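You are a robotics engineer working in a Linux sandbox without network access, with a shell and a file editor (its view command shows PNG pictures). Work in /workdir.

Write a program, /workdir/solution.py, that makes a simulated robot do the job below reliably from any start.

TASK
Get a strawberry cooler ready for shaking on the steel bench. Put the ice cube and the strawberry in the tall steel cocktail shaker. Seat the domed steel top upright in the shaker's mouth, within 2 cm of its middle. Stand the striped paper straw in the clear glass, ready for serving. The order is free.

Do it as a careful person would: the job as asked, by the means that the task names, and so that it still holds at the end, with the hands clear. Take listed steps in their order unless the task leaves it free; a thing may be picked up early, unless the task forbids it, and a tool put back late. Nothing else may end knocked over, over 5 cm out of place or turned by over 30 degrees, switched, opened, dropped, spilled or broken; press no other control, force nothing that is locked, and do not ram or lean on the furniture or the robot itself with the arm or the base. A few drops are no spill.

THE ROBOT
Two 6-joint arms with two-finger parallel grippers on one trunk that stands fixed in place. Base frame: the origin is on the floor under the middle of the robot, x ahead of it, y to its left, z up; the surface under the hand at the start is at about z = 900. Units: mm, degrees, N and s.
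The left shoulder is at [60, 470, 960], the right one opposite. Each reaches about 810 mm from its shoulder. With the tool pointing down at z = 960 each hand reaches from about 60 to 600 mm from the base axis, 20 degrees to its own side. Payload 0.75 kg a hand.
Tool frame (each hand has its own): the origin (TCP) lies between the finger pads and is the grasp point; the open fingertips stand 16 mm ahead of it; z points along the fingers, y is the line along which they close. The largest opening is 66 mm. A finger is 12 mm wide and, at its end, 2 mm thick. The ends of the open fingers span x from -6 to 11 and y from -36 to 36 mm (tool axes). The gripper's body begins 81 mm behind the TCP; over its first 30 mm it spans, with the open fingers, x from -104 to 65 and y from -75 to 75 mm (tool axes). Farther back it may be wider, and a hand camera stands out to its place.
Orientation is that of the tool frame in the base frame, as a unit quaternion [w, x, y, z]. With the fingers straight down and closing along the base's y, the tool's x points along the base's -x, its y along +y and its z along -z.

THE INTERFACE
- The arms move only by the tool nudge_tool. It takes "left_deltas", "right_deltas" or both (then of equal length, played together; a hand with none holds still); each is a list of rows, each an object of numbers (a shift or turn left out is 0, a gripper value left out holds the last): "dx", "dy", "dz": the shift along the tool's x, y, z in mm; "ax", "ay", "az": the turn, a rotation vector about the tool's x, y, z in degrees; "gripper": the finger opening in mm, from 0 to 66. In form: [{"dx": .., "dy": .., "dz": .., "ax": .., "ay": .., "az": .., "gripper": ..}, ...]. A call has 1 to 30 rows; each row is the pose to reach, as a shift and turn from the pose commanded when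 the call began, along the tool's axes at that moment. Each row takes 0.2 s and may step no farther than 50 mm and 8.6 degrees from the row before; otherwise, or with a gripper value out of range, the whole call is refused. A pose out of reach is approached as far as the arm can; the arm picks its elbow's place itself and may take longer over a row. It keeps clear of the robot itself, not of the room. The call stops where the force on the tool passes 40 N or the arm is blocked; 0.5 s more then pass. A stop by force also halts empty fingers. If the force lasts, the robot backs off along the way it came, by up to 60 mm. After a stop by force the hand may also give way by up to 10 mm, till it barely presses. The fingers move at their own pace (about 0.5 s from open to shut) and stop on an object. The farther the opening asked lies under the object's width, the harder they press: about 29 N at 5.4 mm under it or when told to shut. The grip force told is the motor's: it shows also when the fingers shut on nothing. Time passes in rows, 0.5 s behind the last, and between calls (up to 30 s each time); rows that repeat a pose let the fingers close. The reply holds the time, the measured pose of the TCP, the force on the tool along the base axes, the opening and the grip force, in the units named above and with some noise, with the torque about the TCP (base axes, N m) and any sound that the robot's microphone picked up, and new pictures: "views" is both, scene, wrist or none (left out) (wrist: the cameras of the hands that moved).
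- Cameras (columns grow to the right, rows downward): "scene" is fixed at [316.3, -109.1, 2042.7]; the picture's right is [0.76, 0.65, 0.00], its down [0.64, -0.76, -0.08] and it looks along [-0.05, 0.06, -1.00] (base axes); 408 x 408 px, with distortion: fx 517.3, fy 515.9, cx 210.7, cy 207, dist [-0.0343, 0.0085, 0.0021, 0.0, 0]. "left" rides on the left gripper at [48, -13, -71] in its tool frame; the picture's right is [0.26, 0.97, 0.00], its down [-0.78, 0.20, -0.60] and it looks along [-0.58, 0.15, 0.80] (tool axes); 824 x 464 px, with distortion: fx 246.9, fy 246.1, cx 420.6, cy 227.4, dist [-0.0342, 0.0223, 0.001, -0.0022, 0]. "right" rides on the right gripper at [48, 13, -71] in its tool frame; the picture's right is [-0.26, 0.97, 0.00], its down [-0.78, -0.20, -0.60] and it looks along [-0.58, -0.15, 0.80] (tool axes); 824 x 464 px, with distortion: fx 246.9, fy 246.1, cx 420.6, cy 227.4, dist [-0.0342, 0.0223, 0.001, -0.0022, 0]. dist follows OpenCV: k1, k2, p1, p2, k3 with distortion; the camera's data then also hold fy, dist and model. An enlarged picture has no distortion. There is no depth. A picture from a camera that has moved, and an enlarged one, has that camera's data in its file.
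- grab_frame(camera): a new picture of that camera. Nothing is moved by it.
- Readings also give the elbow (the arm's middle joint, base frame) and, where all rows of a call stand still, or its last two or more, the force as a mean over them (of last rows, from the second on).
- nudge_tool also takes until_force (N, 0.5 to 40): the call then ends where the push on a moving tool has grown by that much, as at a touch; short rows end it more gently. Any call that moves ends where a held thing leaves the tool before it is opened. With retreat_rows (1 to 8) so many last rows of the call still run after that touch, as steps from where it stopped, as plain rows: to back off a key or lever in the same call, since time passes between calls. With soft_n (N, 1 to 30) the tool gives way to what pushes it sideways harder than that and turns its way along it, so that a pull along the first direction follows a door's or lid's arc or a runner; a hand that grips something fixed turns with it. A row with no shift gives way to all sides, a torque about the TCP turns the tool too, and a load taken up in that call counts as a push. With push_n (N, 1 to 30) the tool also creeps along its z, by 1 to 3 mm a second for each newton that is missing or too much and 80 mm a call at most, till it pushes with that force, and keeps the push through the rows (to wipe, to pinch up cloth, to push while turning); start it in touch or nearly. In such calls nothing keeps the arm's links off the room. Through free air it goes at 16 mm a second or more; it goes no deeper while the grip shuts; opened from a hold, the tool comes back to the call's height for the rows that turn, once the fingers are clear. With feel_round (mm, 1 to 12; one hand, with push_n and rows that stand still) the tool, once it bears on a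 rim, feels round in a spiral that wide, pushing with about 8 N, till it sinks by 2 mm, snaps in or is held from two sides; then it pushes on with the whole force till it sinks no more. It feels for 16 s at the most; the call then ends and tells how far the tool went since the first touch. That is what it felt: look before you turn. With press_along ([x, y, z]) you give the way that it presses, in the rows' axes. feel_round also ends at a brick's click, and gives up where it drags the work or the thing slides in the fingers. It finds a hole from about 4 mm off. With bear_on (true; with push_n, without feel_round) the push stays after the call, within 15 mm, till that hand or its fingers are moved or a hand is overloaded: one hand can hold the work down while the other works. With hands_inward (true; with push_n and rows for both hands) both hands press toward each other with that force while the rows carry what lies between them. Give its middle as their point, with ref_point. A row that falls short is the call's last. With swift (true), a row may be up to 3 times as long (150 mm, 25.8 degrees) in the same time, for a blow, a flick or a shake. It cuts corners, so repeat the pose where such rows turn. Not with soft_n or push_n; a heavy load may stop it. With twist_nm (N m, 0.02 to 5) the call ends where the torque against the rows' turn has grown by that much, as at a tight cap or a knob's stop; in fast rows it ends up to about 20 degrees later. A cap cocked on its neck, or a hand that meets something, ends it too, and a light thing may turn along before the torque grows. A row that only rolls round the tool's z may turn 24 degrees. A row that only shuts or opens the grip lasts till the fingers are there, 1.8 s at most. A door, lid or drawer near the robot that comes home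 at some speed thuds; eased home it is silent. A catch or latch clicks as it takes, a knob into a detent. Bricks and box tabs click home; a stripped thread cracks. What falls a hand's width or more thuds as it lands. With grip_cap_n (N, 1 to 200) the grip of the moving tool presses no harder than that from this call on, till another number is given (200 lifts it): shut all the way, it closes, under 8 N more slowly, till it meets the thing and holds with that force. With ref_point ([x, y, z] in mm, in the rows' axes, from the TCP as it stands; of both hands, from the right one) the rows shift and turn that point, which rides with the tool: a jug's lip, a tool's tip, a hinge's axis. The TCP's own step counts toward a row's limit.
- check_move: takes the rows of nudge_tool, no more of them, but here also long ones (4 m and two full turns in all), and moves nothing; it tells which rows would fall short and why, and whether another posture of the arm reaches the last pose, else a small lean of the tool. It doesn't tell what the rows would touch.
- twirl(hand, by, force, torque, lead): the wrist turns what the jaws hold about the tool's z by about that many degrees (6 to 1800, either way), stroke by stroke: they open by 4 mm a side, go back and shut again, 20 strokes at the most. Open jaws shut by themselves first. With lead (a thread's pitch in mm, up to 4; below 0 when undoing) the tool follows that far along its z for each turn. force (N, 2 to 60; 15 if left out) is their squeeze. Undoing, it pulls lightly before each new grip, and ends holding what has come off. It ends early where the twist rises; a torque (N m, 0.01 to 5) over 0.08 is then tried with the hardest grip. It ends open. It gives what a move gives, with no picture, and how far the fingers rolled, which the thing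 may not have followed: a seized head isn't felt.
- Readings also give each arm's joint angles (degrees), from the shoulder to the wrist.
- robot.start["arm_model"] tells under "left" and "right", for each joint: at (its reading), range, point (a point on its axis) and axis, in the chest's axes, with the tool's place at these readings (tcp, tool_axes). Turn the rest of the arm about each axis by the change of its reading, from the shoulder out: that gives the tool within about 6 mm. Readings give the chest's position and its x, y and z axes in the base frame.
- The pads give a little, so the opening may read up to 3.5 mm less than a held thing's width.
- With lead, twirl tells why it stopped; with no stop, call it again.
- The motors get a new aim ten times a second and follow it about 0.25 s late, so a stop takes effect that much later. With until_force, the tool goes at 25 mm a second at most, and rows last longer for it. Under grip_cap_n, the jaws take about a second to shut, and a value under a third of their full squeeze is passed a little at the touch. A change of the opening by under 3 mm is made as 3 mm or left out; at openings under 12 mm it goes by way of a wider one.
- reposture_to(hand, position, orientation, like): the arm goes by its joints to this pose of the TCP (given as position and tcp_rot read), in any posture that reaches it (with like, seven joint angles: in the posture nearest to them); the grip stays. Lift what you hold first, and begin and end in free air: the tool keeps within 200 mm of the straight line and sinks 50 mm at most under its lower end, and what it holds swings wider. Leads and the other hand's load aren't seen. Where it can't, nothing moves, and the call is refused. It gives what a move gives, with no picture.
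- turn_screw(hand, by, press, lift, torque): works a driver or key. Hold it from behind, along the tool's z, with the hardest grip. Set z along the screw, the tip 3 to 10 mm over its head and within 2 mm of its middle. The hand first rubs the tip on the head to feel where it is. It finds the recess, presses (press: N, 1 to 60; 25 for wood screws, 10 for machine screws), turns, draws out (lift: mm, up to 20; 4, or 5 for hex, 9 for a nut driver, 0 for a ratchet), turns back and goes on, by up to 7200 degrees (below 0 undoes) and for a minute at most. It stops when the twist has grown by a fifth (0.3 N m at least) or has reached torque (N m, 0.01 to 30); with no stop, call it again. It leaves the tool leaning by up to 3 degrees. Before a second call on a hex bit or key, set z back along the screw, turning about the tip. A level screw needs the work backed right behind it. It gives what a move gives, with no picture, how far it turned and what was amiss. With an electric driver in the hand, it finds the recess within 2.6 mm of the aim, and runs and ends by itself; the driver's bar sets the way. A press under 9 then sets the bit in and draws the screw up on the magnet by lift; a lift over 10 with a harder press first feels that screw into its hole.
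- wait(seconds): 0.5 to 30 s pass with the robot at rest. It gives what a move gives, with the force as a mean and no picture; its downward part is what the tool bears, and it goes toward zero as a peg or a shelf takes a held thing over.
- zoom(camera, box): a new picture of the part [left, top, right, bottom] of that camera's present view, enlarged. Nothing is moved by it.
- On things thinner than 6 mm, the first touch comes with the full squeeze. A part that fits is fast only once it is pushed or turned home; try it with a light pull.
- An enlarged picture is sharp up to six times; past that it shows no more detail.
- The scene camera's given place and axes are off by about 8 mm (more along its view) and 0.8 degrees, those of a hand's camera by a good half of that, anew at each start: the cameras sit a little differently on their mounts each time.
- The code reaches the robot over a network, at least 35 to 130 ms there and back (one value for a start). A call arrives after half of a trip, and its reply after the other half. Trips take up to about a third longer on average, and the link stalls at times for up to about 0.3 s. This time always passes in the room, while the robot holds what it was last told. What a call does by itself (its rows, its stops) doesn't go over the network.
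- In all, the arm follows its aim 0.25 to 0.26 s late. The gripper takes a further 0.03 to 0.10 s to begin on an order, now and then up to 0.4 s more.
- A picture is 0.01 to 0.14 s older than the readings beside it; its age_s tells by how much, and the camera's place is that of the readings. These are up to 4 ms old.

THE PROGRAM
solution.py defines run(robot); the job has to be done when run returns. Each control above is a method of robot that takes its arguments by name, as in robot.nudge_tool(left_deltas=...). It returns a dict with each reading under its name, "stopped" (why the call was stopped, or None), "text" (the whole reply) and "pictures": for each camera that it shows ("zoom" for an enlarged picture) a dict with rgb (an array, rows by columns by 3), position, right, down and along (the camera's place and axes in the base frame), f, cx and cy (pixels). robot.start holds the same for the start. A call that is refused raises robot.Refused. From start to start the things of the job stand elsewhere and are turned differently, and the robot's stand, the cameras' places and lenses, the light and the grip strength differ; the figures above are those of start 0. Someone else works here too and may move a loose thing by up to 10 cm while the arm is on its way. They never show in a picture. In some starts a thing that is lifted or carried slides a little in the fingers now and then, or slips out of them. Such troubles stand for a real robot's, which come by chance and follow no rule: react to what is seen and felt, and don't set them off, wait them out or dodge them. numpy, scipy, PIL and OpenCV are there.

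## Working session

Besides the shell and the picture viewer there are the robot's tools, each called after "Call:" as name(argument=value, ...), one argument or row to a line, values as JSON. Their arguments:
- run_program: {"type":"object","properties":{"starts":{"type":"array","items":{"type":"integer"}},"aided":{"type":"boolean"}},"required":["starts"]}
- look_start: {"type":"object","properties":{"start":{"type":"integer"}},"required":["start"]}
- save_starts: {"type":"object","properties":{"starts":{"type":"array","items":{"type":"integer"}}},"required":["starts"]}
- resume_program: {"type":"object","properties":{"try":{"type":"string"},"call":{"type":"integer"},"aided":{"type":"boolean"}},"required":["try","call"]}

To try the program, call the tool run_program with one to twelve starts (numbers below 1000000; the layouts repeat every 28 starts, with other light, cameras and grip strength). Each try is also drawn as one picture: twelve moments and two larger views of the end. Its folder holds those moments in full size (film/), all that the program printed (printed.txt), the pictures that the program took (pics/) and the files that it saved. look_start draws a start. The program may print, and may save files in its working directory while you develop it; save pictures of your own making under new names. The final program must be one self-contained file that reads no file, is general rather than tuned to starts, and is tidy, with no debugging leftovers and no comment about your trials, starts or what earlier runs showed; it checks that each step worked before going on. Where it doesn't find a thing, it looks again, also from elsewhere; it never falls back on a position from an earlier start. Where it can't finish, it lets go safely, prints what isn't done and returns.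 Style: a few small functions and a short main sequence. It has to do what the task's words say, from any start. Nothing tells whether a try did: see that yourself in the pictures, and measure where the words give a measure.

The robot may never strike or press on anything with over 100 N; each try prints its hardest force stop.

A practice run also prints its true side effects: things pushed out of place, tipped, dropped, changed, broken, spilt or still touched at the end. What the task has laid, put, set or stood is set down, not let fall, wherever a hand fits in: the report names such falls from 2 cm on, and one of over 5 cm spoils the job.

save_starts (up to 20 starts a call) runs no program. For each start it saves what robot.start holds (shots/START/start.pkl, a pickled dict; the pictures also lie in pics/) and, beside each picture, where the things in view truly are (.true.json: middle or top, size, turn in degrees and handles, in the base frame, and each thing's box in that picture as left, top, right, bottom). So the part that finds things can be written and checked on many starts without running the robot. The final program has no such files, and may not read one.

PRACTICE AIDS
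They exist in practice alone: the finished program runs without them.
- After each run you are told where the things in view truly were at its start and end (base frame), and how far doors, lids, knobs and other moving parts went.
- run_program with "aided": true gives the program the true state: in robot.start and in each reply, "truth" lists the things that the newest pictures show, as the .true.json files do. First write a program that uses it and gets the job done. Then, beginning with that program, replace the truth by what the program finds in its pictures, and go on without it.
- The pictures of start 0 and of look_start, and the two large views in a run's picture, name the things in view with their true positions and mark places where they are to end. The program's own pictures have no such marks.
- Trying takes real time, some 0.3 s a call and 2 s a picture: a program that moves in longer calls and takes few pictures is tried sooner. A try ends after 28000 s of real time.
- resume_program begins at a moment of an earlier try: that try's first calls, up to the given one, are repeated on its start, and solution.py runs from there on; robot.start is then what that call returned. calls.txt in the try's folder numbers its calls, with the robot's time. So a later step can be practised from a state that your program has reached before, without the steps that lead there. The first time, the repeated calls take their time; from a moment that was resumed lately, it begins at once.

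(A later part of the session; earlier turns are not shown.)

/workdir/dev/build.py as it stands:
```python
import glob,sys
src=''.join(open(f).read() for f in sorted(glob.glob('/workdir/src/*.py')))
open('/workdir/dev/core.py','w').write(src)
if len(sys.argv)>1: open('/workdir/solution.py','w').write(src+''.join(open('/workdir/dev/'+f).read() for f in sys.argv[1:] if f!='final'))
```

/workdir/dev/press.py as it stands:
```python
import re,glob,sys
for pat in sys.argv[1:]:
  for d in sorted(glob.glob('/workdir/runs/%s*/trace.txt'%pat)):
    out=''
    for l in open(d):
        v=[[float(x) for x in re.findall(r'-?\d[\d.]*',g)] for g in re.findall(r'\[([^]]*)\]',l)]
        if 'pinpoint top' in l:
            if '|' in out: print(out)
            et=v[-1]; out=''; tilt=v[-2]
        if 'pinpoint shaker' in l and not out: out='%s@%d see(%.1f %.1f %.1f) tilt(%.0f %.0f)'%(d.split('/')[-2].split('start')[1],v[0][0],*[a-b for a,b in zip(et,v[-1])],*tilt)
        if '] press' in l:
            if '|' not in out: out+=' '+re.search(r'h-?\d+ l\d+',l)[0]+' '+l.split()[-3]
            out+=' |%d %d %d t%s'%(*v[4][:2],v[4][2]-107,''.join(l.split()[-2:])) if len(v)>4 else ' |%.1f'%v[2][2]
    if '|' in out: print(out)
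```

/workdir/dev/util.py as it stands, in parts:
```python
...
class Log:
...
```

Call:
run_program(
  starts=[1000,1001,1002,1003,1004,1005,1006,1007],
)

```text
start 1000: the program ran to its end; ended at 442 s after 213 calls; force stops 0; side effects: none; picture: runs/044_start1000/film.png
truly, at the start (base frame, mm): ice cube middle [343.0, -250.0, 912.0], turned -153.0 degrees; cocktail shaker middle [467.0, -44.0, 971.0], turned 5.0 degrees; hulled strawberry middle [349.0, -153.0, 916.0], turned -67.0 degrees; shaker top middle [472.0, -253.0, 946.0], turned -9.0 degrees; paper straw middle [366.0, 49.0, 904.0], turned -90.0 degrees; water glass top [496.0, 175.0, 912.0], turned 13.0 degrees; probe thermometer middle [480.0, 444.0, 909.0], turned -90.0 degrees; microwave door middle [593.0, 360.0, 1051.0], turned to 0.0 degrees (shut 0.0, open 100.0); mini oven temperature dial middle [629.0, -497.0, 1093.0], turned to 0.0 degrees (shut 0.0, open 270.0); mini oven timer dial middle [629.0, -497.0, 994.0], turned to 0.0 degrees (shut 0.0, open 270.0); mini oven door middle [643.0, -277.0, 1044.0], turned to -0.0 degrees (shut 0.0, open 88.0); water glass middle [496.0, 175.0, 949.0], turned 13.0 degrees
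truly, at the end (base frame, mm): cocktail shaker middle [467.0, -42.0, 971.0], turned 6.0 degrees; shaker top middle [467.0, -42.0, 1079.0], turned 41.0 degrees; paper straw middle [477.0, 197.0, 1000.0], turned 41.0 degrees; water glass top [496.0, 175.0, 912.0], turned 13.0 degrees; probe thermometer middle [480.0, 444.0, 909.0], turned -90.0 degrees; microwave door middle [593.0, 360.0, 1051.0], turned to 0.0 degrees (shut 0.0, open 100.0); mini oven temperature dial middle [629.0, -497.0, 1093.0], turned to 0.0 degrees (shut 0.0, open 270.0); water glass middle [496.0, 175.0, 949.0], turned 13.0 degrees; mini oven timer dial middle [629.0, -497.0, 994.0], turned to 0.0 degrees (shut 0.0, open 270.0); mini oven door middle [643.0, -277.0, 1044.0], turned to -0.0 degrees (shut 0.0, open 88.0); microwave time dial middle [568.0, 116.0, 1057.0], turned to 0.0 degrees (shut 0.0, open 330.0)
truly, parts that move: microwave door turns from 0 (shut) to 100 (open) degrees: 0 at the start, 0 to 0 on the way, 0 at the end; mini oven temperature dial turns from 0 (shut) to 270 (open) degrees: 0 at the start, 0 to 0 on the way, 0 at the end; mini oven timer dial turns from 0 (shut) to 270 (open) degrees: 0 at the start, 0 to 0 on the way, 0 at the end; mini oven door turns from 0 (shut) to 88 (open) degrees: -0 at the start, -0 to -0 on the way, -0 at the end; microwave time dial turns from 0 (shut) to 330 (open) degrees: 0 at the start, 0 to 0 on the way, 0 at the end; microwave start button slides from 0 (shut) to 2 (open) mm: -0 at the start, -0 to -0 on the way, -0 at the end; microwave stop button slides from 0 (shut) to 2 (open) mm: -0 at the start, -0 to -0 on the way, -0 at the end; microwave turntable turns from 0 (shut) to 90 (open) degrees: 0 at the start, 0 to 0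 on the way, 0 at the end

start 1001: the program ran to its end; ended at 467 s after 237 calls; force stops 0; side effects: none; picture: runs/044_start1001/film.png
truly, at the start (base frame, mm): ice cube middle [421.0, -250.0, 912.0], turned -37.0 degrees; cocktail shaker middle [408.0, -109.0, 971.0], turned -92.0 degrees; hulled strawberry middle [274.0, -202.0, 916.0], turned -175.0 degrees; shaker top middle [370.0, -385.0, 946.0], turned 55.0 degrees; paper straw middle [317.0, 2.0, 904.0], turned -91.0 degrees; water glass top [379.0, 110.0, 912.0], turned 93.0 degrees; probe thermometer middle [441.0, 394.0, 909.0], turned -91.0 degrees; microwave door middle [552.0, 307.0, 1051.0], turned to 0.0 degrees (shut 0.0, open 100.0); mini oven door middle [586.0, -331.0, 1044.0], turned to -0.0 degrees (shut 0.0, open 88.0); mini oven temperature dial middle [566.0, -551.0, 1093.0], turned to 0.0 degrees (shut 0.0, open 270.0); soup bowl middle [396.0, 795.0, 926.0], turned -90.0 degrees; water glass middle [379.0, 110.0, 949.0], turned 93.0 degrees; mini oven timer dial middle [566.0, -551.0, 994.0], turned to 0.0 degrees (shut 0.0, open 270.0); microwave time dial middle [521.0, 63.0, 1057.0], turned to 0.0 degrees (shut 0.0, open 330.0)
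truly, at the end (base frame, mm): cocktail shaker middle [409.0, -108.0, 971.0], turned -91.0 degrees; shaker top middle [409.0, -108.0, 1078.0], turned 83.0 degrees; paper straw middle [355.0, 126.0, 999.0], turned 55.0 degrees; water glass top [379.0, 110.0, 912.0], turned 93.0 degrees; probe thermometer middle [441.0, 394.0, 909.0], turned -91.0 degrees; microwave door middle [552.0, 307.0, 1051.0], turned to 0.0 degrees (shut 0.0, open 100.0); mini oven temperature dial middle [566.0, -551.0, 1093.0], turned to 0.0 degrees (shut 0.0, open 270.0); mini oven door middle [586.0, -331.0, 1044.0], turned to -0.0 degrees (shut 0.0, open 88.0); mini oven timer dial middle [566.0, -551.0, 994.0], turned to 0.0 degrees (shut 0.0, open 270.0); water glass middle [379.0, 110.0, 949.0], turned 93.0 degrees
truly, parts that move: microwave door turns from 0 (shut) to 100 (open) degrees: 0 at the start, 0 to 0 on the way, 0 at the end; mini oven door turns from 0 (shut) to 88 (open) degrees: -0 at the start, -0 to -0 on the way, -0 at the end; mini oven temperature dial turns from 0 (shut) to 270 (open) degrees: 0 at the start, 0 to 0 on the way, 0 at the end; mini oven timer dial turns from 0 (shut) to 270 (open) degrees: 0 at the start, 0 to 0 on the way, 0 at the end; microwave time dial turns from 0 (shut) to 330 (open) degrees: 0 at the start, 0 to 0 on the way, 0 at the end; microwave start button slides from 0 (shut) to 2 (open) mm: -0 at the start, -0 to -0 on the way, -0 at the end; microwave stop button slides from 0 (shut) to 2 (open) mm: -0 at the start, -0 to -0 on the way, -0 at the end; microwave turntable turns from 0 (shut) to 90 (open) degrees: 0 at the start, 0 to 0 on the way, 0 at the end

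start 1002: the program ran to its end; ended at 611 s after 316 calls; force stops 0; side effects: none; picture: runs/044_start1002/film.png
truly, at the start (base frame, mm): ice cube middle [503.0, -298.0, 912.0], turned 46.0 degrees; cocktail shaker middle [602.0, -129.0, 971.0], turned -62.0 degrees; hulled strawberry middle [443.0, -169.0, 916.0], turned -154.0 degrees; shaker top middle [609.0, -360.0, 946.0], turned 21.0 degrees; paper straw middle [489.0, 16.0, 904.0], turned -93.0 degrees; water glass top [540.0, 161.0, 912.0], turned -40.0 degrees; probe thermometer middle [625.0, 404.0, 909.0], turned -93.0 degrees; mini oven temperature dial middle [720.0, -544.0, 1093.0], turned to 0.0 degrees (shut 0.0, open 270.0)
truly, at the end (base frame, mm): cocktail shaker middle [591.0, -134.0, 971.0], turned -61.0 degrees; shaker top middle [591.0, -134.0, 1078.0], turned -5.0 degrees; paper straw middle [512.0, 167.0, 1000.0], turned 82.0 degrees; water glass top [540.0, 161.0, 912.0], turned -40.0 degrees; probe thermometer middle [625.0, 404.0, 909.0], turned -93.0 degrees; water glass middle [540.0, 161.0, 949.0], turned -40.0 degrees
truly, parts that move: mini oven temperature dial turns from 0 (shut) to 270 (open) degrees: 0 at the start, 0 to 0 on the way, 0 at the end; mini oven door turns from 0 (shut) to 88 (open) degrees: -0 at the start, -0 to -0 on the way, -0 at the end; microwave time dial turns from 0 (shut) to 330 (open) degrees: 0 at the start, 0 to 0 on the way, 0 at the end; mini oven timer dial turns from 0 (shut) to 270 (open) degrees: 0 at the start, 0 to 0 on the way, 0 at the end; microwave start button slides from 0 (shut) to 2 (open) mm: -0 at the start, -0 to -0 on the way, -0 at the end; microwave stop button slides from 0 (shut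) to 2 (open) mm: -0 at the start, -0 to -0 on the way, -0 at the end; microwave door turns from 0 (shut) to 100 (open) degrees: 0 at the start, 0 to 0 on the way, 0 at the end; microwave turntable turns from 0 (shut) to 90 (open) degrees: 0 at the start, 0 to 0 on the way, 0 at the end

start 1003: the program ran to its end; ended at 837 s after 348 calls; force stops 0; side effects: shaker tipped; ice cube on the floor; strawberry on the floor; shaker was pushed out of place; picture: runs/044_start1003/film.png
truly, at the start (base frame, mm): ice cube middle [472.0, -241.0, 912.0], turned 97.0 degrees; cocktail shaker middle [581.0, -8.0, 971.0], turned -87.0 degrees; hulled strawberry middle [500.0, 99.0, 916.0], turned -115.0 degrees; shaker top middle [538.0, -152.0, 946.0], turned -96.0 degrees; paper straw middle [475.0, 56.0, 904.0], turned -90.0 degrees; water glass top [617.0, 178.0, 912.0], turned -136.0 degrees; probe thermometer middle [591.0, 450.0, 909.0], turned -90.0 degrees; microwave door middle [704.0, 366.0, 1051.0], turned to -0.0 degrees (shut 0.0, open 100.0); mini oven temperature dial middle [734.0, -492.0, 1093.0], turned to 0.0 degrees (shut 0.0, open 270.0)
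truly, at the end (base frame, mm): ice cube middle [676.0, -1018.0, 12.0], turned 54.0 degrees; cocktail shaker middle [550.0, 556.0, 36.0], turned 36.0 degrees; shaker top middle [539.0, -151.0, 946.0], turned -95.0 degrees; paper straw middle [587.0, 179.0, 999.0], turned 71.0 degrees; water glass top [617.0, 178.0, 912.0], turned -136.0 degrees; probe thermometer middle [591.0, 450.0, 909.0], turned -90.0 degrees
truly, parts that move: microwave door turns from 0 (shut) to 100 (open) degrees: -0 at the start, -0 to -0 on the way, -0 at the end; mini oven temperature dial turns from 0 (shut) to 270 (open) degrees: 0 at the start, 0 to 0 on the way, 0 at the end; mini oven door turns from 0 (shut) to 88 (open) degrees: -0 at the start, -0 to -0 on the way, -0 at the end; microwave time dial turns from 0 (shut) to 330 (open) degrees: 0 at the start, 0 to 0 on the way, 0 at the end; microwave start button slides from 0 (shut) to 2 (open) mm: -0 at the start, -0 to -0 on the way, -0 at the end; mini oven timer dial turns from 0 (shut) to 270 (open) degrees: 0 at the start, 0 to 0 on the way, 0 at the end; microwave stop button slides from 0 (shut) to 2 (open) mm: -0 at the start, -0 to -0 on the way, -0 at the end; microwave turntable turns from 0 (shut) to 90 (open) degrees: 0 at the start, 0 to 0 on the way, 0 at the end
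trouble: the shaker was not found
trouble: the shaker was not found
trouble: the shaker was not found
trouble: the shaker was not found
not done: seat the top

start 1004: the program ran to its end; ended at 456 s after 219 calls; force stops 0; side effects: none; picture: runs/044_start1004/film.png
truly, at the start (base frame, mm): ice cube middle [311.0, -44.0, 912.0], turned -43.0 degrees; cocktail shaker middle [492.0, -26.0, 971.0], turned 21.0 degrees; hulled strawberry middle [317.0, -149.0, 916.0], turned -84.0 degrees; shaker top middle [503.0, -169.0, 946.0], turned -33.0 degrees; paper straw middle [343.0, 43.0, 904.0], turned -86.0 degrees; water glass top [351.0, 163.0, 912.0], turned -171.0 degrees; probe thermometer middle [432.0, 445.0, 909.0], turned -86.0 degrees; microwave door middle [550.0, 369.0, 1051.0], turned to 0.0 degrees (shut 0.0, open 100.0); mini oven temperature dial middle [640.0, -485.0, 1093.0], turned to 0.0 degrees (shut 0.0, open 270.0); mini oven timer dial middle [640.0, -485.0, 994.0], turned to 0.0 degrees (shut 0.0, open 270.0); water glass middle [351.0, 163.0, 949.0], turned -171.0 degrees; mini oven door middle [640.0, -264.0, 1044.0], turned to -0.0 degrees (shut 0.0, open 88.0); microwave time dial middle [541.0, 123.0, 1057.0], turned to 0.0 degrees (shut 0.0, open 330.0); soup bowl middle [351.0, 841.0, 926.0], turned -85.0 degrees
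truly, at the end (base frame, mm): cocktail shaker middle [494.0, -26.0, 971.0], turned 22.0 degrees; shaker top middle [493.0, -27.0, 1079.0], turned 3.0 degrees; paper straw middle [326.0, 181.0, 998.0], turned 54.0 degrees; water glass top [351.0, 163.0, 912.0], turned -171.0 degrees; probe thermometer middle [432.0, 445.0, 909.0], turned -86.0 degrees; microwave door middle [550.0, 369.0, 1051.0], turned to 0.0 degrees (shut 0.0, open 100.0); water glass middle [351.0, 163.0, 949.0], turned -171.0 degrees; mini oven temperature dial middle [640.0, -485.0, 1093.0], turned to 0.0 degrees (shut 0.0, open 270.0); microwave time dial middle [541.0, 123.0, 1057.0], turned to 0.0 degrees (shut 0.0, open 330.0); mini oven door middle [640.0, -264.0, 1044.0], turned to -0.0 degrees (shut 0.0, open 88.0); mini oven timer dial middle [640.0, -485.0, 994.0], turned to 0.0 degrees (shut 0.0, open 270.0)
truly, parts that move: microwave door turns from 0 (shut) to 100 (open) degrees: 0 at the start, 0 to 0 on the way, 0 at the end; mini oven temperature dial turns from 0 (shut) to 270 (open) degrees: 0 at the start, 0 to 0 on the way, 0 at the end; mini oven timer dial turns from 0 (shut) to 270 (open) degrees: 0 at the start, 0 to 0 on the way, 0 at the end; mini oven door turns from 0 (shut) to 88 (open) degrees: -0 at the start, -0 to -0 on the way, -0 at the end; microwave time dial turns from 0 (shut) to 330 (open) degrees: 0 at the start, 0 to 0 on the way, 0 at the end; microwave start button slides from 0 (shut) to 2 (open) mm: -0 at the start, -0 to -0 on the way, -0 at the end; microwave stop button slides from 0 (shut) to 2 (open) mm: -0 at the start, -0 to -0 on the way, -0 at the end; microwave turntable turns from 0 (shut) to 90 (open) degrees: 0 at the start, 0 to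 0 on the way, 0 at the end

start 1005: the program ran to its end; ended at 484 s after 250 calls; force stops 0; side effects: none; picture: runs/044_start1005/film.png
truly, at the start (base frame, mm): ice cube middle [291.0, -40.0, 912.0], turned -100.0 degrees; cocktail shaker middle [408.0, -63.0, 971.0], turned -82.0 degrees; hulled strawberry middle [327.0, -93.0, 916.0], turned 7.0 degrees; shaker top middle [477.0, -210.0, 946.0], turned -19.0 degrees; paper straw middle [315.0, 78.0, 904.0], turned -84.0 degrees; water glass top [359.0, 201.0, 912.0], turned -25.0 degrees; microwave door middle [509.0, 411.0, 1051.0], turned to 0.0 degrees (shut 0.0, open 100.0); probe thermometer middle [388.0, 483.0, 909.0], turned -84.0 degrees; mini oven temperature dial middle [632.0, -438.0, 1093.0], turned to 0.0 degrees (shut 0.0, open 270.0); water glass middle [359.0, 201.0, 949.0], turned -25.0 degrees; mini oven timer dial middle [632.0, -438.0, 994.0], turned to 0.0 degrees (shut 0.0, open 270.0); microwave time dial middle [509.0, 165.0, 1057.0], turned to 0.0 degrees (shut 0.0, open 330.0); microwave stop button middle [516.0, 188.0, 950.0], slid to -0.0 (shut 0.0, open 2.0); mini oven door middle [624.0, -218.0, 1044.0], turned to -0.0 degrees (shut 0.0, open 88.0); microwave start button middle [520.0, 144.0, 950.0], slid to -0.0 (shut 0.0, open 2.0); microwave turntable middle [689.0, 421.0, 949.0], turned to 0.0 degrees (shut 0.0, open 90.0)
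truly, at the end (base frame, mm): cocktail shaker middle [408.0, -63.0, 971.0], turned -82.0 degrees; shaker top middle [407.0, -62.0, 1079.0], turned -16.0 degrees; paper straw middle [386.0, 188.0, 999.0], turned 78.0 degrees; water glass top [359.0, 201.0, 912.0], turned -25.0 degrees; microwave door middle [509.0, 411.0, 1051.0], turned to 0.0 degrees (shut 0.0, open 100.0); probe thermometer middle [388.0, 483.0, 909.0], turned -84.0 degrees; water glass middle [359.0, 201.0, 949.0], turned -25.0 degrees; microwave time dial middle [509.0, 165.0, 1057.0], turned to 0.0 degrees (shut 0.0, open 330.0); mini oven temperature dial middle [632.0, -438.0, 1093.0], turned to 0.0 degrees (shut 0.0, open 270.0); microwave stop button middle [516.0, 188.0, 950.0], slid to -0.0 (shut 0.0, open 2.0); mini oven timer dial middle [632.0, -438.0, 994.0], turned to 0.0 degrees (shut 0.0, open 270.0); mini oven door middle [624.0, -218.0, 1044.0], turned to -0.0 degrees (shut 0.0, open 88.0); microwave start button middle [520.0, 144.0, 950.0], slid to -0.0 (shut 0.0, open 2.0)
truly, parts that move: microwave door turns from 0 (shut) to 100 (open) degrees: 0 at the start, 0 to 0 on the way, 0 at the end; mini oven temperature dial turns from 0 (shut) to 270 (open) degrees: 0 at the start, 0 to 0 on the way, 0 at the end; mini oven timer dial turns from 0 (shut) to 270 (open) degrees: 0 at the start, 0 to 0 on the way, 0 at the end; microwave time dial turns from 0 (shut) to 330 (open) degrees: 0 at the start, 0 to 0 on the way, 0 at the end; microwave stop button slides from 0 (shut) to 2 (open) mm: -0 at the start, -0 to -0 on the way, -0 at the end; mini oven door turns from 0 (shut) to 88 (open) degrees: -0 at the start, -0 to -0 on the way, -0 at the end; microwave start button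 slides from 0 (shut) to 2 (open) mm: -0 at the start, -0 to -0 on the way, -0 at the end; microwave turntable turns from 0 (shut) to 90 (open) degrees: 0 at the start, 0 to 0 on the way, 0 at the end

start 1006: the program ran to its end; ended at 579 s after 305 calls; force stops 0; side effects: none; picture: runs/044_start1006/film.png
truly, at the start (base frame, mm): ice cube middle [460.0, -53.0, 912.0], turned -117.0 degrees; cocktail shaker middle [542.0, -109.0, 971.0], turned -62.0 degrees; hulled strawberry middle [442.0, -104.0, 916.0], turned 28.0 degrees; shaker top middle [475.0, -297.0, 946.0], turned 142.0 degrees; paper straw middle [405.0, -10.0, 904.0], turned -96.0 degrees; water glass top [494.0, 72.0, 912.0], turned 77.0 degrees; mini oven temperature dial middle [609.0, -581.0, 1093.0], turned to 0.0 degrees (shut 0.0, open 270.0); probe thermometer middle [560.0, 371.0, 909.0], turned -96.0 degrees; mini oven timer dial middle [609.0, -581.0, 994.0], turned to 0.0 degrees (shut 0.0, open 270.0); mini oven door middle [646.0, -364.0, 1044.0], turned to -0.0 degrees (shut 0.0, open 88.0); microwave door middle [664.0, 276.0, 1051.0], turned to 0.0 degrees (shut 0.0, open 100.0)
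truly, at the end (base frame, mm): cocktail shaker middle [542.0, -112.0, 971.0], turned -63.0 degrees; shaker top middle [542.0, -111.0, 1078.0], turned -173.0 degrees; paper straw middle [464.0, 79.0, 999.0], turned 62.0 degrees; water glass top [494.0, 72.0, 912.0], turned 77.0 degrees; probe thermometer middle [560.0, 371.0, 909.0], turned -96.0 degrees; mini oven temperature dial middle [609.0, -581.0, 1093.0], turned to 0.0 degrees (shut 0.0, open 270.0); mini oven door middle [646.0, -364.0, 1044.0], turned to -0.0 degrees (shut 0.0, open 88.0); mini oven timer dial middle [609.0, -581.0, 994.0], turned to 0.0 degrees (shut 0.0, open 270.0); microwave door middle [664.0, 276.0, 1051.0], turned to 0.0 degrees (shut 0.0, open 100.0)
truly, parts that move: mini oven temperature dial turns from 0 (shut) to 270 (open) degrees: 0 at the start, 0 to 0 on the way, 0 at the end; mini oven timer dial turns from 0 (shut) to 270 (open) degrees: 0 at the start, 0 to 0 on the way, 0 at the end; mini oven door turns from 0 (shut) to 88 (open) degrees: -0 at the start, -0 to -0 on the way, -0 at the end; microwave door turns from 0 (shut) to 100 (open) degrees: 0 at the start, 0 to 0 on the way, 0 at the end; microwave time dial turns from 0 (shut) to 330 (open) degrees: 0 at the start, 0 to 0 on the way, 0 at the end; microwave start button slides from 0 (shut) to 2 (open) mm: -0 at the start, -0 to -0 on the way, -0 at the end; microwave stop button slides from 0 (shut) to 2 (open) mm: -0 at the start, -0 to -0 on the way, -0 at the end; microwave turntable turns from 0 (shut) to 90 (open) degrees: 0 at the start, 0 to 0 on the way, 0 at the end

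start 1007: the program ran to its end; ended at 431 s after 220 calls; force stops 0; side effects: none; picture: runs/044_start1007/film.png
truly, at the start (base frame, mm): ice cube middle [380.0, -279.0, 912.0], turned 101.0 degrees; cocktail shaker middle [404.0, -56.0, 971.0], turned -15.0 degrees; hulled strawberry middle [294.0, -63.0, 916.0], turned -110.0 degrees; shaker top middle [464.0, -291.0, 946.0], turned 13.0 degrees; paper straw middle [322.0, 17.0, 904.0], turned -89.0 degrees; water glass top [396.0, 147.0, 912.0], turned 31.0 degrees; probe thermometer middle [430.0, 413.0, 909.0], turned -89.0 degrees; microwave door middle [545.0, 331.0, 1051.0], turned to 0.0 degrees (shut 0.0, open 100.0); mini oven temperature dial middle [593.0, -526.0, 1093.0], turned to 0.0 degrees (shut 0.0, open 270.0); mini oven timer dial middle [593.0, -526.0, 994.0], turned to 0.0 degrees (shut 0.0, open 270.0); mini oven door middle [604.0, -305.0, 1044.0], turned to -0.0 degrees (shut 0.0, open 88.0); water glass middle [396.0, 147.0, 949.0], turned 31.0 degrees; soup bowl middle [369.0, 812.0, 926.0], turned -88.0 degrees
truly, at the end (base frame, mm): cocktail shaker middle [404.0, -55.0, 971.0], turned -14.0 degrees; shaker top middle [404.0, -55.0, 1078.0], turned 21.0 degrees; paper straw middle [380.0, 172.0, 998.0], turned 30.0 degrees; water glass top [396.0, 147.0, 912.0], turned 31.0 degrees; probe thermometer middle [430.0, 413.0, 909.0], turned -89.0 degrees; microwave door middle [545.0, 331.0, 1051.0], turned to 0.0 degrees (shut 0.0, open 100.0); mini oven temperature dial middle [593.0, -526.0, 1093.0], turned to 0.0 degrees (shut 0.0, open 270.0); water glass middle [396.0, 147.0, 949.0], turned 31.0 degrees; mini oven door middle [604.0,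 -305.0, 1044.0], turned to -0.0 degrees (shut 0.0, open 88.0); mini oven timer dial middle [593.0, -526.0, 994.0], turned to 0.0 degrees (shut 0.0, open 270.0); microwave time dial middle [523.0, 86.0, 1057.0], turned to 0.0 degrees (shut 0.0, open 330.0)
truly, parts that move: microwave door turns from 0 (shut) to 100 (open) degrees: 0 at the start, 0 to 0 on the way, 0 at the end; mini oven temperature dial turns from 0 (shut) to 270 (open) degrees: 0 at the start, 0 to 0 on the way, 0 at the end; mini oven timer dial turns from 0 (shut) to 270 (open) degrees: 0 at the start, 0 to 0 on the way, 0 at the end; mini oven door turns from 0 (shut) to 88 (open) degrees: -0 at the start, -0 to -0 on the way, -0 at the end; microwave time dial turns from 0 (shut) to 330 (open) degrees: 0 at the start, 0 to 0 on the way, 0 at the end; microwave start button slides from 0 (shut) to 2 (open) mm: -0 at the start, -0 to -0 on the way, -0 at the end; microwave stop button slides from 0 (shut) to 2 (open) mm: -0 at the start, -0 to -0 on the way, -0 at the end; microwave turntable turns from 0 (shut) to 90 (open) degrees: 0 at the start, 0 to 0 on the way, 0 at the end
```

```bash
cd /workdir && ls runs | tail -3 && grep -v "find\|confirm" runs/044_start1003/trace.txt | awk '{n=substr($1,2)+0} n>=66&&n<=150' | cut -c1-115 | head -60
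```

```text
044_start1005
044_start1006
044_start1007
[66 170s] move right [ 587.   -4. 1087.] h40 l60 off [ 0.2  0.  -0.3] [-20.2, -17.5, -7.3]
[67 171s] grip right 66 -> 66.00 0.00
[67 171s] plan to look into the shaker 17.55
[69 183s] travel right [ 588.  -11. 1078.] h32 l65 off [0.  0.5 1.7] cost 49.48
[71 183s] shows ice 25 True 0.10 0.63
[71 183s] plan to the strawberry 161.10
[73 195s] travel right [ 434.   20. 1004.] h50 l50 off [-1.6  0.4  1.4] cost 57.30
[74 196s] grip right 46 -> 46.10 0.00
[75 198s] move right [ 434.   20. 1004.] h50 l50 off [ 1.3 -1.6 -0.3] [-9.2, -13.4, -2.4]
[77 200s] move right [471.  63. 956.] h50 l50 off [ 1.3  0.6 -2.4] [-12.2, -17.4, -1.2]
[79 201s] move right [490.  86. 930.] h50 l50 off [ 1.3 -0.6  1.6] [-14.7, -19.1, -0.7]
[81 203s] move right [497.  95. 920.] h50 l50 off [ 0.8 -0.5 -1.3] [-15.8, -21.2, -0.1]
[83 206s] grip right 0 -> 28.70 3.30
[85 210s] move right [499.  95. 932.] h50 l50 off [ 0.7 -0.1  2.2] [1.6, 2.2, -8.9]
[87 213s] move right [499.  95. 960.] h50 l50 off [ 2.5 -0.2  2.2] [0.3, 2.0, -8.1]
[88 215s] plan into the shaker 70.29
[89 220s] travel right [ 533.  -47. 1130.] h40 l60 off [-1.8  1.6  2.1] cost -10.76
[90 222s] move right [ 533.  -47. 1130.] h40 l60 off [-1.  -0.4 -2.1] [-13.5, -14.1, -6.7]
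[92 225s] move right [ 587.   -3. 1090.] h40 l60 off [ 0.1  0.3 -3.8] [-19.5, -17.5, -8.5]
[100 237s] move right [ 586.   -3. 1052.] h40 l60 off [-0.2 -0.1 -0.7] [0.8, 2.8, -7.9]
[103 240s]    heard: thud
[103 240s] grip right 36.70 -> 36.70 0.00
[104 242s] move right [ 586.   -3. 1087.] h40 l60 off [ 0.8 -0.9 -2.8] [-19.2, -19.1, -6.8]
[105 243s] grip right 66 -> 65.80 0.10
[105 243s] plan to look into the shaker 17.44
[107 255s] travel right [ 588.  -12. 1078.] h32 l65 off [-1.8 -1.5  2.7] cost 53.52
[109 255s] shows strawberry 34 True 0.63 0.54
[109 255s] plan to the top 27.46
[111 267s] travel right [ 416. -188. 1014.] h17 l75 off [-0.1  0.3  1.9] cost 24.51
[112 268s] grip right 66 -> 65.80 0.10
[113 269s] move right [ 416. -188. 1014.] h17 l75 off [ 0.5 -0.6 -0.1] [-2.5, -2.7, 4.2]
[115 271s] move right [ 485. -167.  994.] h17 l75 off [-1.3 -2.9 -4.6] [-9.4, -8.1, 0.5]
[118 274s] move right [ 524. -156.  984.] h17 l75 off [ 1.  -0.1 -0.8] [-6.2, -4.4, 1.4]
[121 277s] move right [ 537. -152.  980.] h17 l75 off [-0.5 -0.3 -1.4] [-9.6, -8.7, 1.2]
[123 279s] grip right 0 -> 44.40 25.10
[125 282s] move right [ 537. -152.  992.] h17 l75 off [ 1.6 -1.3 -6.8] [2.2, 2.1, -11.4]
[127 285s] move right [ 537. -152. 1020.] h17 l75 off [-0.8 -0.3 -4.5] [2.0, 1.6, -10.0]
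[128 287s] plan onto the shaker 9.22
[130 295s] travel right [ 579.   -9. 1146.] h30 l75 off [-0.7 -1.5 15.4] cost 21.31
[132 300s] move right [ 579.   -9. 1137.] h30 l75 off [ 0.5 -0.2  2.8] [14.3, 15.6, -2.2]
[132 300s] plan to look 6.46
[133 304s] travel left [ 533.  143. 1116.] h-73 l65 off [-2.7 -1.4  4.4] cost 9.24
[135 304s] plan to look 6.24
[136 308s] travel left [ 436.  124. 1160.] h-43 l55 off [-0.7 -4.7 -8.3] cost 9.43
[138 308s] plan to look 6.89
[139 311s] travel left [ 365.   40. 1169.] h-13 l55 off [-1.9 -0.  -1. ] cost 10.94
[141 311s] pinpoint top [40, 42, 44] score 0.58 [ 580.3   -5.7 1061.7] tilt [ 0.8 -2.2] err [ 581.    -7.5 1108.1] 
[141 311s] pinpoint shaker [40, 42, 44] score 0.77 [581.   -6.2 900. ] tilt [ 0.  -0.3] err [581.   -6.6 971. ] Non
[141 311s] pinpoint shaker [40, 42, 44] score 0.32 [585.4 -10.2 928.4] tilt [-0.  -0.1] err [585.3 -10.3 999.4] Non
[143 316s] move right [ 579.   -7. 1129.] h30 l75 off [ 0.   1.2 -0.5] [-4.8, -5.3, 0.2]
[144 318s] move right [ 579.   -7. 1124.] h30 l75 off [-0.2 -0.4  0.9] [14.9, 21.4, -1.6]
[145 320s] press [ 579.   -7. 1120.] h30 l75 off [ 0.9 -0.9  0.9] [-1.2, 1.8, 4.1] 
[146 321s] press [ 579.   -7. 1117.] h30 l75 off [ 1.1 -0.9  1.7] [5.2, 3.5, 4.7] 
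[147 323s] press [ 579.   -7. 1114.] h30 l75 off [ 0.7 -0.4  4.3] [2.8, 3.5, 4.9] 
[148 324s] press [ 579.   -7. 1111.] h30 l75 off [0.5 0.  6.9] [-1.2, -2.7, 3.9] 
[149 325s] press [ 579.   -7. 1108.] h30 l75 off [0.7 0.1 9.6] [7.6, 10.1, 8.8] 
[150 327s] move right [ 579.   -7. 1136.] h30 l75 off [ 1.5  0.4 -9. ] [-12.6, -16.9, -5.9]
[150 327s] plan onto the shaker 9.73
```

```bash
cd /workdir && grep -v "find\|plan to look\|travel left" runs/044_start1003/trace.txt | awk '{n=substr($1,2)+0} n>=150&&n<=230' | sed -E 's/ err .*//' | cut -c1-115 | head -56
```

```text
[150 327s] move right [ 579.   -7. 1136.] h30 l75 off [ 1.5  0.4 -9. ] [-12.6, -16.9, -5.9]
[150 327s] plan onto the shaker 9.73
[152 338s]    heard: thud, thud, thud, thud
[152 338s] travel right [ 579.   -8. 1145.] h60 l75 off [ 0.8 -1.6  2.6] cost 13.39
[153 339s] move right [ 579.   -8. 1136.] h60 l75 off [-0.1 -0.1 -3. ] [3.7, 2.3, 4.7]
[162 351s] pinpoint top [46, 48, 50] score 0.61 [ 583.    -6.5 1055. ] tilt [-2.2 -1.1]
[162 351s] pinpoint shaker [46, 48, 50] score 0.21 [556.1   9.2 900.5] tilt [0.1 0.1]
[162 351s] pinpoint shaker [46, 48, 50] score 0.17 [587.6 -12.9 923.9] tilt [0.  0.1]
[162 351s] LOST shaker [46, 48, 50] score 0.22 vis 1.90
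[180 398s] TROUBLE the shaker was not found
[184 414s] travel right [ 537. -152. 1020.] h17 l75 off [1.7 1.1 3.3] cost 17.24
[185 416s] press [ 537. -152.  980.] h17 l75 off [0.6 0.8 1.2] [0.9, 0.6, 6.2] 
[186 417s] grip right 64.40 -> 64.40 0.00
[187 419s] move right [ 482. -168.  996.] h17 l75 off [ 0.7  2.  -2.4] [10.0, 11.8, -4.8]
[188 420s] grip right 66 -> 64.40 0.00
[190 428s] travel right [ 363. -239. 1190.] h-10 l0 off [-1.  -4.2  4.5] cost 58.70
[192 433s] travel right [ 335. -133. 1120.] h60 l55 off [ 1.1 -2.8 -6.7] cost 4.94
[194 449s] travel right [ 485. -311. 1120.] h100 l55 off [0.4 0.2 3.2] cost 11.20
[196 472s] travel right [ 359.  -62. 1120.] h-15 l35 off [-2.9  2.  -5.3] cost 50.84
[198 475s] travel right [ 415. -194. 1130.] h40 l15 off [ 1.8 -2.6  1.6] cost 0.64
[200 481s] travel right [ 445. -114. 1120.] h40 l55 off [-1.  -1.4 -2.9] cost 11.59
[202 486s] travel right [ 506. -190. 1130.] h-30 l45 off [-1.7  1.4 -1.8] cost 21.44
[205 497s] travel right [ 474.  -75. 1130.] h90 l45 off [ 3.9 -1.6  0.6] cost 84.85
[207 503s] travel right [ 250. -400. 1170.] h15 l10 off [-0.7  3.  -0.5] cost -3.12
[224 545s] TROUBLE the shaker was not found
[226 554s] travel right [ 363. -239. 1190.] h-10 l0 off [-1.5 -0.9  3.6] cost 65.78
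[228 559s] travel right [ 335. -133. 1120.] h60 l55 off [ 3.  -0.5 -6.5] cost 7.88
[230 562s] travel right [ 485. -311. 1120.] h100 l55 off [-1.5 -0.3  5.4] cost 11.21
```

```bash
cd /workdir/dev && cat > t44.py <<'EOF'
from util import *
L=Log('044_start1003')
for n in range(148,154):
    k,kw,r=L.calls[n-1]; rows=kw.get('right_deltas',[])
    print(n,k,len(rows),r.get('right_position'),r.get('right_ft_force'),[l for l in r['text'].split('\n') if 'heard' in l],r['time'])
EOF
python3 t44.py; ls ../runs/044_start1003/film; cd ..; python3 dev/press.py 044 2>&1 | tail -3 | cut -c1-200; for d in runs/044*; do echo $d $(grep -c "plan onto" $d/trace.txt) $(grep "plan onto" -A2 $d/trace.txt | grep -o "travel right.* h[-0-9]*" | sed 's/.* h/h/'); done
```

```text
148 nudge_tool 4 [567.2, 7.3, 1121.1] [-1.2, -2.7, 3.9] [] 324.1
149 nudge_tool 4 [567.2, 7.6, 1120.8] [7.6, 10.1, 8.8] [] 325.4
150 nudge_tool 6 [569.2, 6.7, 1130.7] [-12.6, -16.9, -5.9] [] 327.2
151 nudge_tool 23 [517.8, -49.5, 1272.4] [-7.3, -7.4, -12.3] [] 332.5
152 nudge_tool 23 [572.1, -0.3, 1141.6] [-16.6, -13.1, -4.1] ['heard: thud, thud, thud, thud'] 337.7
153 nudge_tool 5 [570.7, 1.4, 1126.7] [3.7, 2.3, 4.7] [] 339.3
00_0s.png
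01_30s.png
02_57s.png
03_124s.png
04_160s.png
05_206s.png
06_267s.png
07_333s.png
08_414s.png
09_559s.png
10_700s.png
11_837s.png
1006@201 see(-1.4 3.6 134.5) tilt(-2 -0) h29 l48 [3.0, |0.4 |2.0 |4.9 |7.0
1006@230 see(0.6 -0.1 135.0) tilt(0 0) h49 l49 [5.2, |-2.3 |-0.3 |1.3 |-1.3 |0.9 |4.3 |6.4
1007@133 see(0.5 4.8 132.5) tilt(1 -1) h49 l40 [12.8, |0.8 |3.6 |6.6 |5.1 |6.1 |6.0
runs/044_start1000 1 h50
runs/044_start1001 2 h50 h37
runs/044_start1002 5 h30 h40 h19 h49 h10
runs/044_start1003 2 h30 h60
runs/044_start1004 1 h40
runs/044_start1005 2 h50 h58
runs/044_start1006 5 h40 h37 h30 h28 h49
runs/044_start1007 1 h50
```

View /workdir/runs/044_start1003/film/07_333s.png

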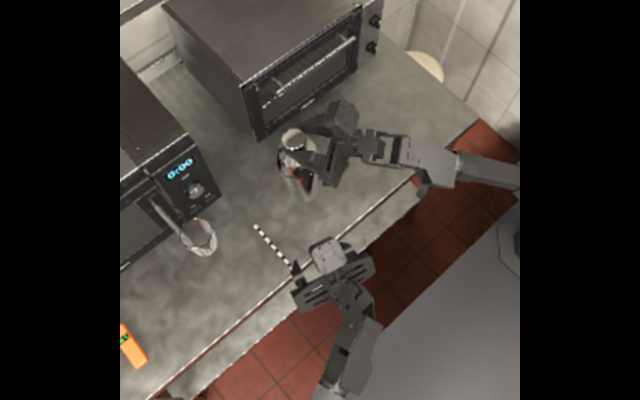

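```bash
cd /workdir && grep -l "feel_round\|push_n\|soft_n" dev/*.py dev/*/*.py 2>/dev/null; grep -l "feel_round" runs/*/calls.txt | head; cat dev/press.py | head -20; python3 dev/press.py 044 | cut -c1-150; ls dev/x*.py; cat dev/exp.py
```

```text
import re,glob,sys
for pat in sys.argv[1:]:
  for d in sorted(glob.glob('/workdir/runs/%s*/trace.txt'%pat)):
    out=''
    for l in open(d):
        v=[[float(x) for x in re.findall(r'-?\d[\d.]*',g)] for g in re.findall(r'\[([^]]*)\]',l)]
        if 'pinpoint top' in l:
            if '|' in out: print(out)
            et=v[-1]; out=''; tilt=v[-2]
        if 'pinpoint shaker' in l and not out: out='%s@%d see(%.1f %.1f %.1f) tilt(%.0f %.0f)'%(d.split('/')[-2].split('start')[1],v[0][0],*[a-b for a,b in zip(et,v[-1])],*tilt)
        if '] press' in l:
            if '|' not in out: out+=' '+re.search(r'h-?\d+ l\d+',l)[0]+' '+l.split()[-3]
            out+=' |%d %d %d t%s'%(*v[4][:2],v[4][2]-107,''.join(l.split()[-2:])) if len(v)>4 else ' |%.1f'%v[2][2]
    if '|' in out: print(out)
1000@132 see(2.7 1.3 133.4) tilt(1 -1) h49 l50 [17.0, |0.7 |2.8 |3.3 |3.9 |3.3 |6.1
1001@130 see(1.7 0.2 134.0) tilt(0 -2) h47 l34 [15.3, |0.3 |2.9 |4.4 |7.1
1001@155 see(-0.2 -1.5 135.2) tilt(0 2) h39 l35 [12.7, |0.1 |0.8 |1.0 |1.0 |2.0 |4.8 |7.7
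1002@141 see(-2.0 3.1 134.0) tilt(0 -1) h30 l60 [19.2, |0.5 |3.2 |5.9 |8.7
1002@166 see(3.2 -0.7 133.9) tilt(0 -1) h39 l60 [3.1, |2.2 |2.0 |5.0 |7.8
1002@186 see(4.6 3.2 130.8) tilt(1 -0) h19 l60 [20.6, |-0.3 |1.6 |4.7 |7.4
1002@210 see(4.7 3.2 136.1) tilt(-2 -1) h50 l59 [14.3, |1.7 |3.0 |5.7 |8.4
1002@231 see(-1.3 -0.2 137.2) tilt(-1 2) h11 l58 [21.1, |2.5 |5.0 |6.4 |6.6 |8.5 |8.6 |11.3 |14.0 |16.9 |19.8 |22.6
1003@141 see(0.0 -0.9 137.1) tilt(1 -2) h30 l75 [-1.2, |0.9 |1.7 |4.3 |6.9 |9.6
1003@162 see(25.0 -16.7 129.9) tilt(-2 -1) h17 l75 [0.9, |1.2
1004@134 see(2.8 2.1 130.9) tilt(0 -0) h40 l55 [14.8, |3.4 |3.7 |5.9 |6.5 |6.5 |6.2
1005@144 see(-3.7 0.8 128.6) tilt(0 -2) h48 l37 [14.5, |1.0 |2.5 |5.3 |8.0
1005@165 see(1.5 -2.2 128.2) tilt(-1 -2) h58 l36 [14.8, |1.4 |1.7 |3.6 |2.2 |3.1 |5.4 |8.0
1006@160 see(-0.8 1.0 134.4) tilt(-3 0) h40 l46 [-6.9, |0.7 |2.1 |5.1 |7.9
1006@201 see(-1.4 3.6 134.5) tilt(-2 -0) h29 l48 [3.0, |0.4 |2.0 |4.9 |7.0
1006@230 see(0.6 -0.1 135.0) tilt(0 0) h49 l49 [5.2, |-2.3 |-0.3 |1.3 |-1.3 |0.9 |4.3 |6.4
1007@133 see(0.5 4.8 132.5) tilt(1 -1) h49 l40 [12.8, |0.8 |3.6 |6.6 |5.1 |6.1 |6.0
dev/x1.py
# python3 dev/exp.py body.py run:call:func ...   -> solution.py that restores the Bench of that moment and calls func(bench)
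from util import *
states=[]
for a in sys.argv[2:]:
    run,call,fn=a.split(':'); L=Log(run); call=int(call)
    e=[e for e in L.L['shots'] if e['call']<=call+1][-1]; r=[c[2] for c in L.calls[:call] if 'left_position' in c[2]][-1]
    states.append(dict(key=r['left_position']+r['right_position'],fn=fn,errors={k:v.tolist() for k,v in L.err.items()},frame=L.L['frame'].tolist(),things={k:v.tolist() for k,v in e['things'].items()},
        loads={s:(l,h.tolist()) for s,t,l,h,o in e['arms'] if l}))
src=open('dev/core.py').read()+'\nSTATES=%r\n'%states+open('dev/'+sys.argv[1]).read()+'''
def run(robot):
    robot.start=dict(robot.start,**robot.wait(seconds=.5))
    s=min(STATES,key=lambda s:norm(np.subtract(s['key'],robot.start['left_position']+robot.start['right_position'])))
    b=Bench(robot); b.frame=np.array(s['frame']); b.things={k:np.array(v) for k,v in s['things'].items()}; b.lost=set()
    for a in b.arms:
        a.errors=np.array(s['errors'][a.side])
        if a.side in s['loads']: a.load,a.held=s['loads'][a.side][0],np.array(s['loads'][a.side][1])
    robot.grab_frame(camera='scene'); _gauge(None,b)
    globals()[s['fn']](b)
'''+open('dev/trace.py').read()
open('solution.py','w').write(src)
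```

```bash
cd /workdir && cat > dev/press2.py <<'EOF'
import re,glob,sys,numpy as np
np.set_printoptions(precision=1,suppress=True,linewidth=200)
R=[]
for pat in sys.argv[1:]:
  for d in sorted(glob.glob('/workdir/runs/%s*/trace.txt'%pat)):
    cur=[];y=np.nan
    for l in list(open(d))+['] move']:
        v=[[float(x) for x in re.findall(r'-?\d[\d.]*',g)] for g in re.findall(r'\[([^]]*)\]',l)]
        if '] press' in l:
            h=np.radians(float(re.search(r' h(-?\d+)',l)[1])); o=v[2]; cur.append([o[0]*np.cos(h)+o[1]*np.sin(h),o[1]*np.cos(h)-o[0]*np.sin(h),o[2]])
            m=re.search(r'tilts y(\d+)',l)
            if m and len(cur)==1: y=int(m[1])
        elif ('] move' in l or '] grip' in l) and cur:
            if len(cur)>3: R.append((d.split('/')[-2],'grip' in l,y,np.array(cur)))
            cur=[];y=np.nan
e=np.array([np.hypot(*r[3][:2,:2].mean(0)) for r in R]); ok=np.array([r[1] for r in R]); y=np.array([r[2] for r in R])
print(len(R),ok.mean())
for a,b in((0,.4),(.4,.7),(.7,1),(1,1.4),(1.4,9)): m=(e>=a)&(e<b); print('lateral',a,b,ok[m].sum(),m.sum())
for a in range(0,26,4): m=(y>=a)&(y<a+4); print('yaw',a,ok[m].sum(),m.sum())
o=np.array([r[3][:2] for r in R]); print('mean',o.mean(0).ravel(),'sd',o.std(0).ravel())
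print('fail depths',np.sort([3*(len(r[3])-1)-r[3][-1,2] for r in R if not r[1]]))
print('ok depths',np.sort([3*(len(r[3])-1)-r[3][-1,2] for r in R if r[1]]))
EOF
python3 dev/press2.py 03[5-9] 04[0134]
```

```text
58 0.5689655172413793
lateral 0 0.4 7 8
lateral 0.4 0.7 11 19
lateral 0.7 1 8 18
lateral 1 1.4 4 8
lateral 1.4 9 3 5
yaw 0 4 5
yaw 4 3 3
yaw 8 4 6
yaw 12 1 4
yaw 16 3 4
yaw 20 2 2
yaw 24 0 0
mean [ 0.1 -0.1  0.8  0.1 -0.2  2.7] sd [0.4 0.8 1.2 1.  0.8 1.9]
fail depths [-3.2 -2.7 -2.  -1.7 -1.6 -1.4 -1.  -0.3 -0.2  0.   0.3  0.5  0.6  1.   1.1  1.2  1.6  1.8  1.9  1.9  2.   2.4  2.9  3.2  7.3]
ok depths [-2.1 -1.9 -0.9  4.3  4.4  4.5  5.   5.3  5.6  6.1  7.4  8.8  8.8  8.9  9.   9.   9.   9.   9.3  9.3  9.3  9.4  9.6  9.8  9.9  9.9  9.9  9.9 10.  10.3 10.4 11.2 11.6]
```

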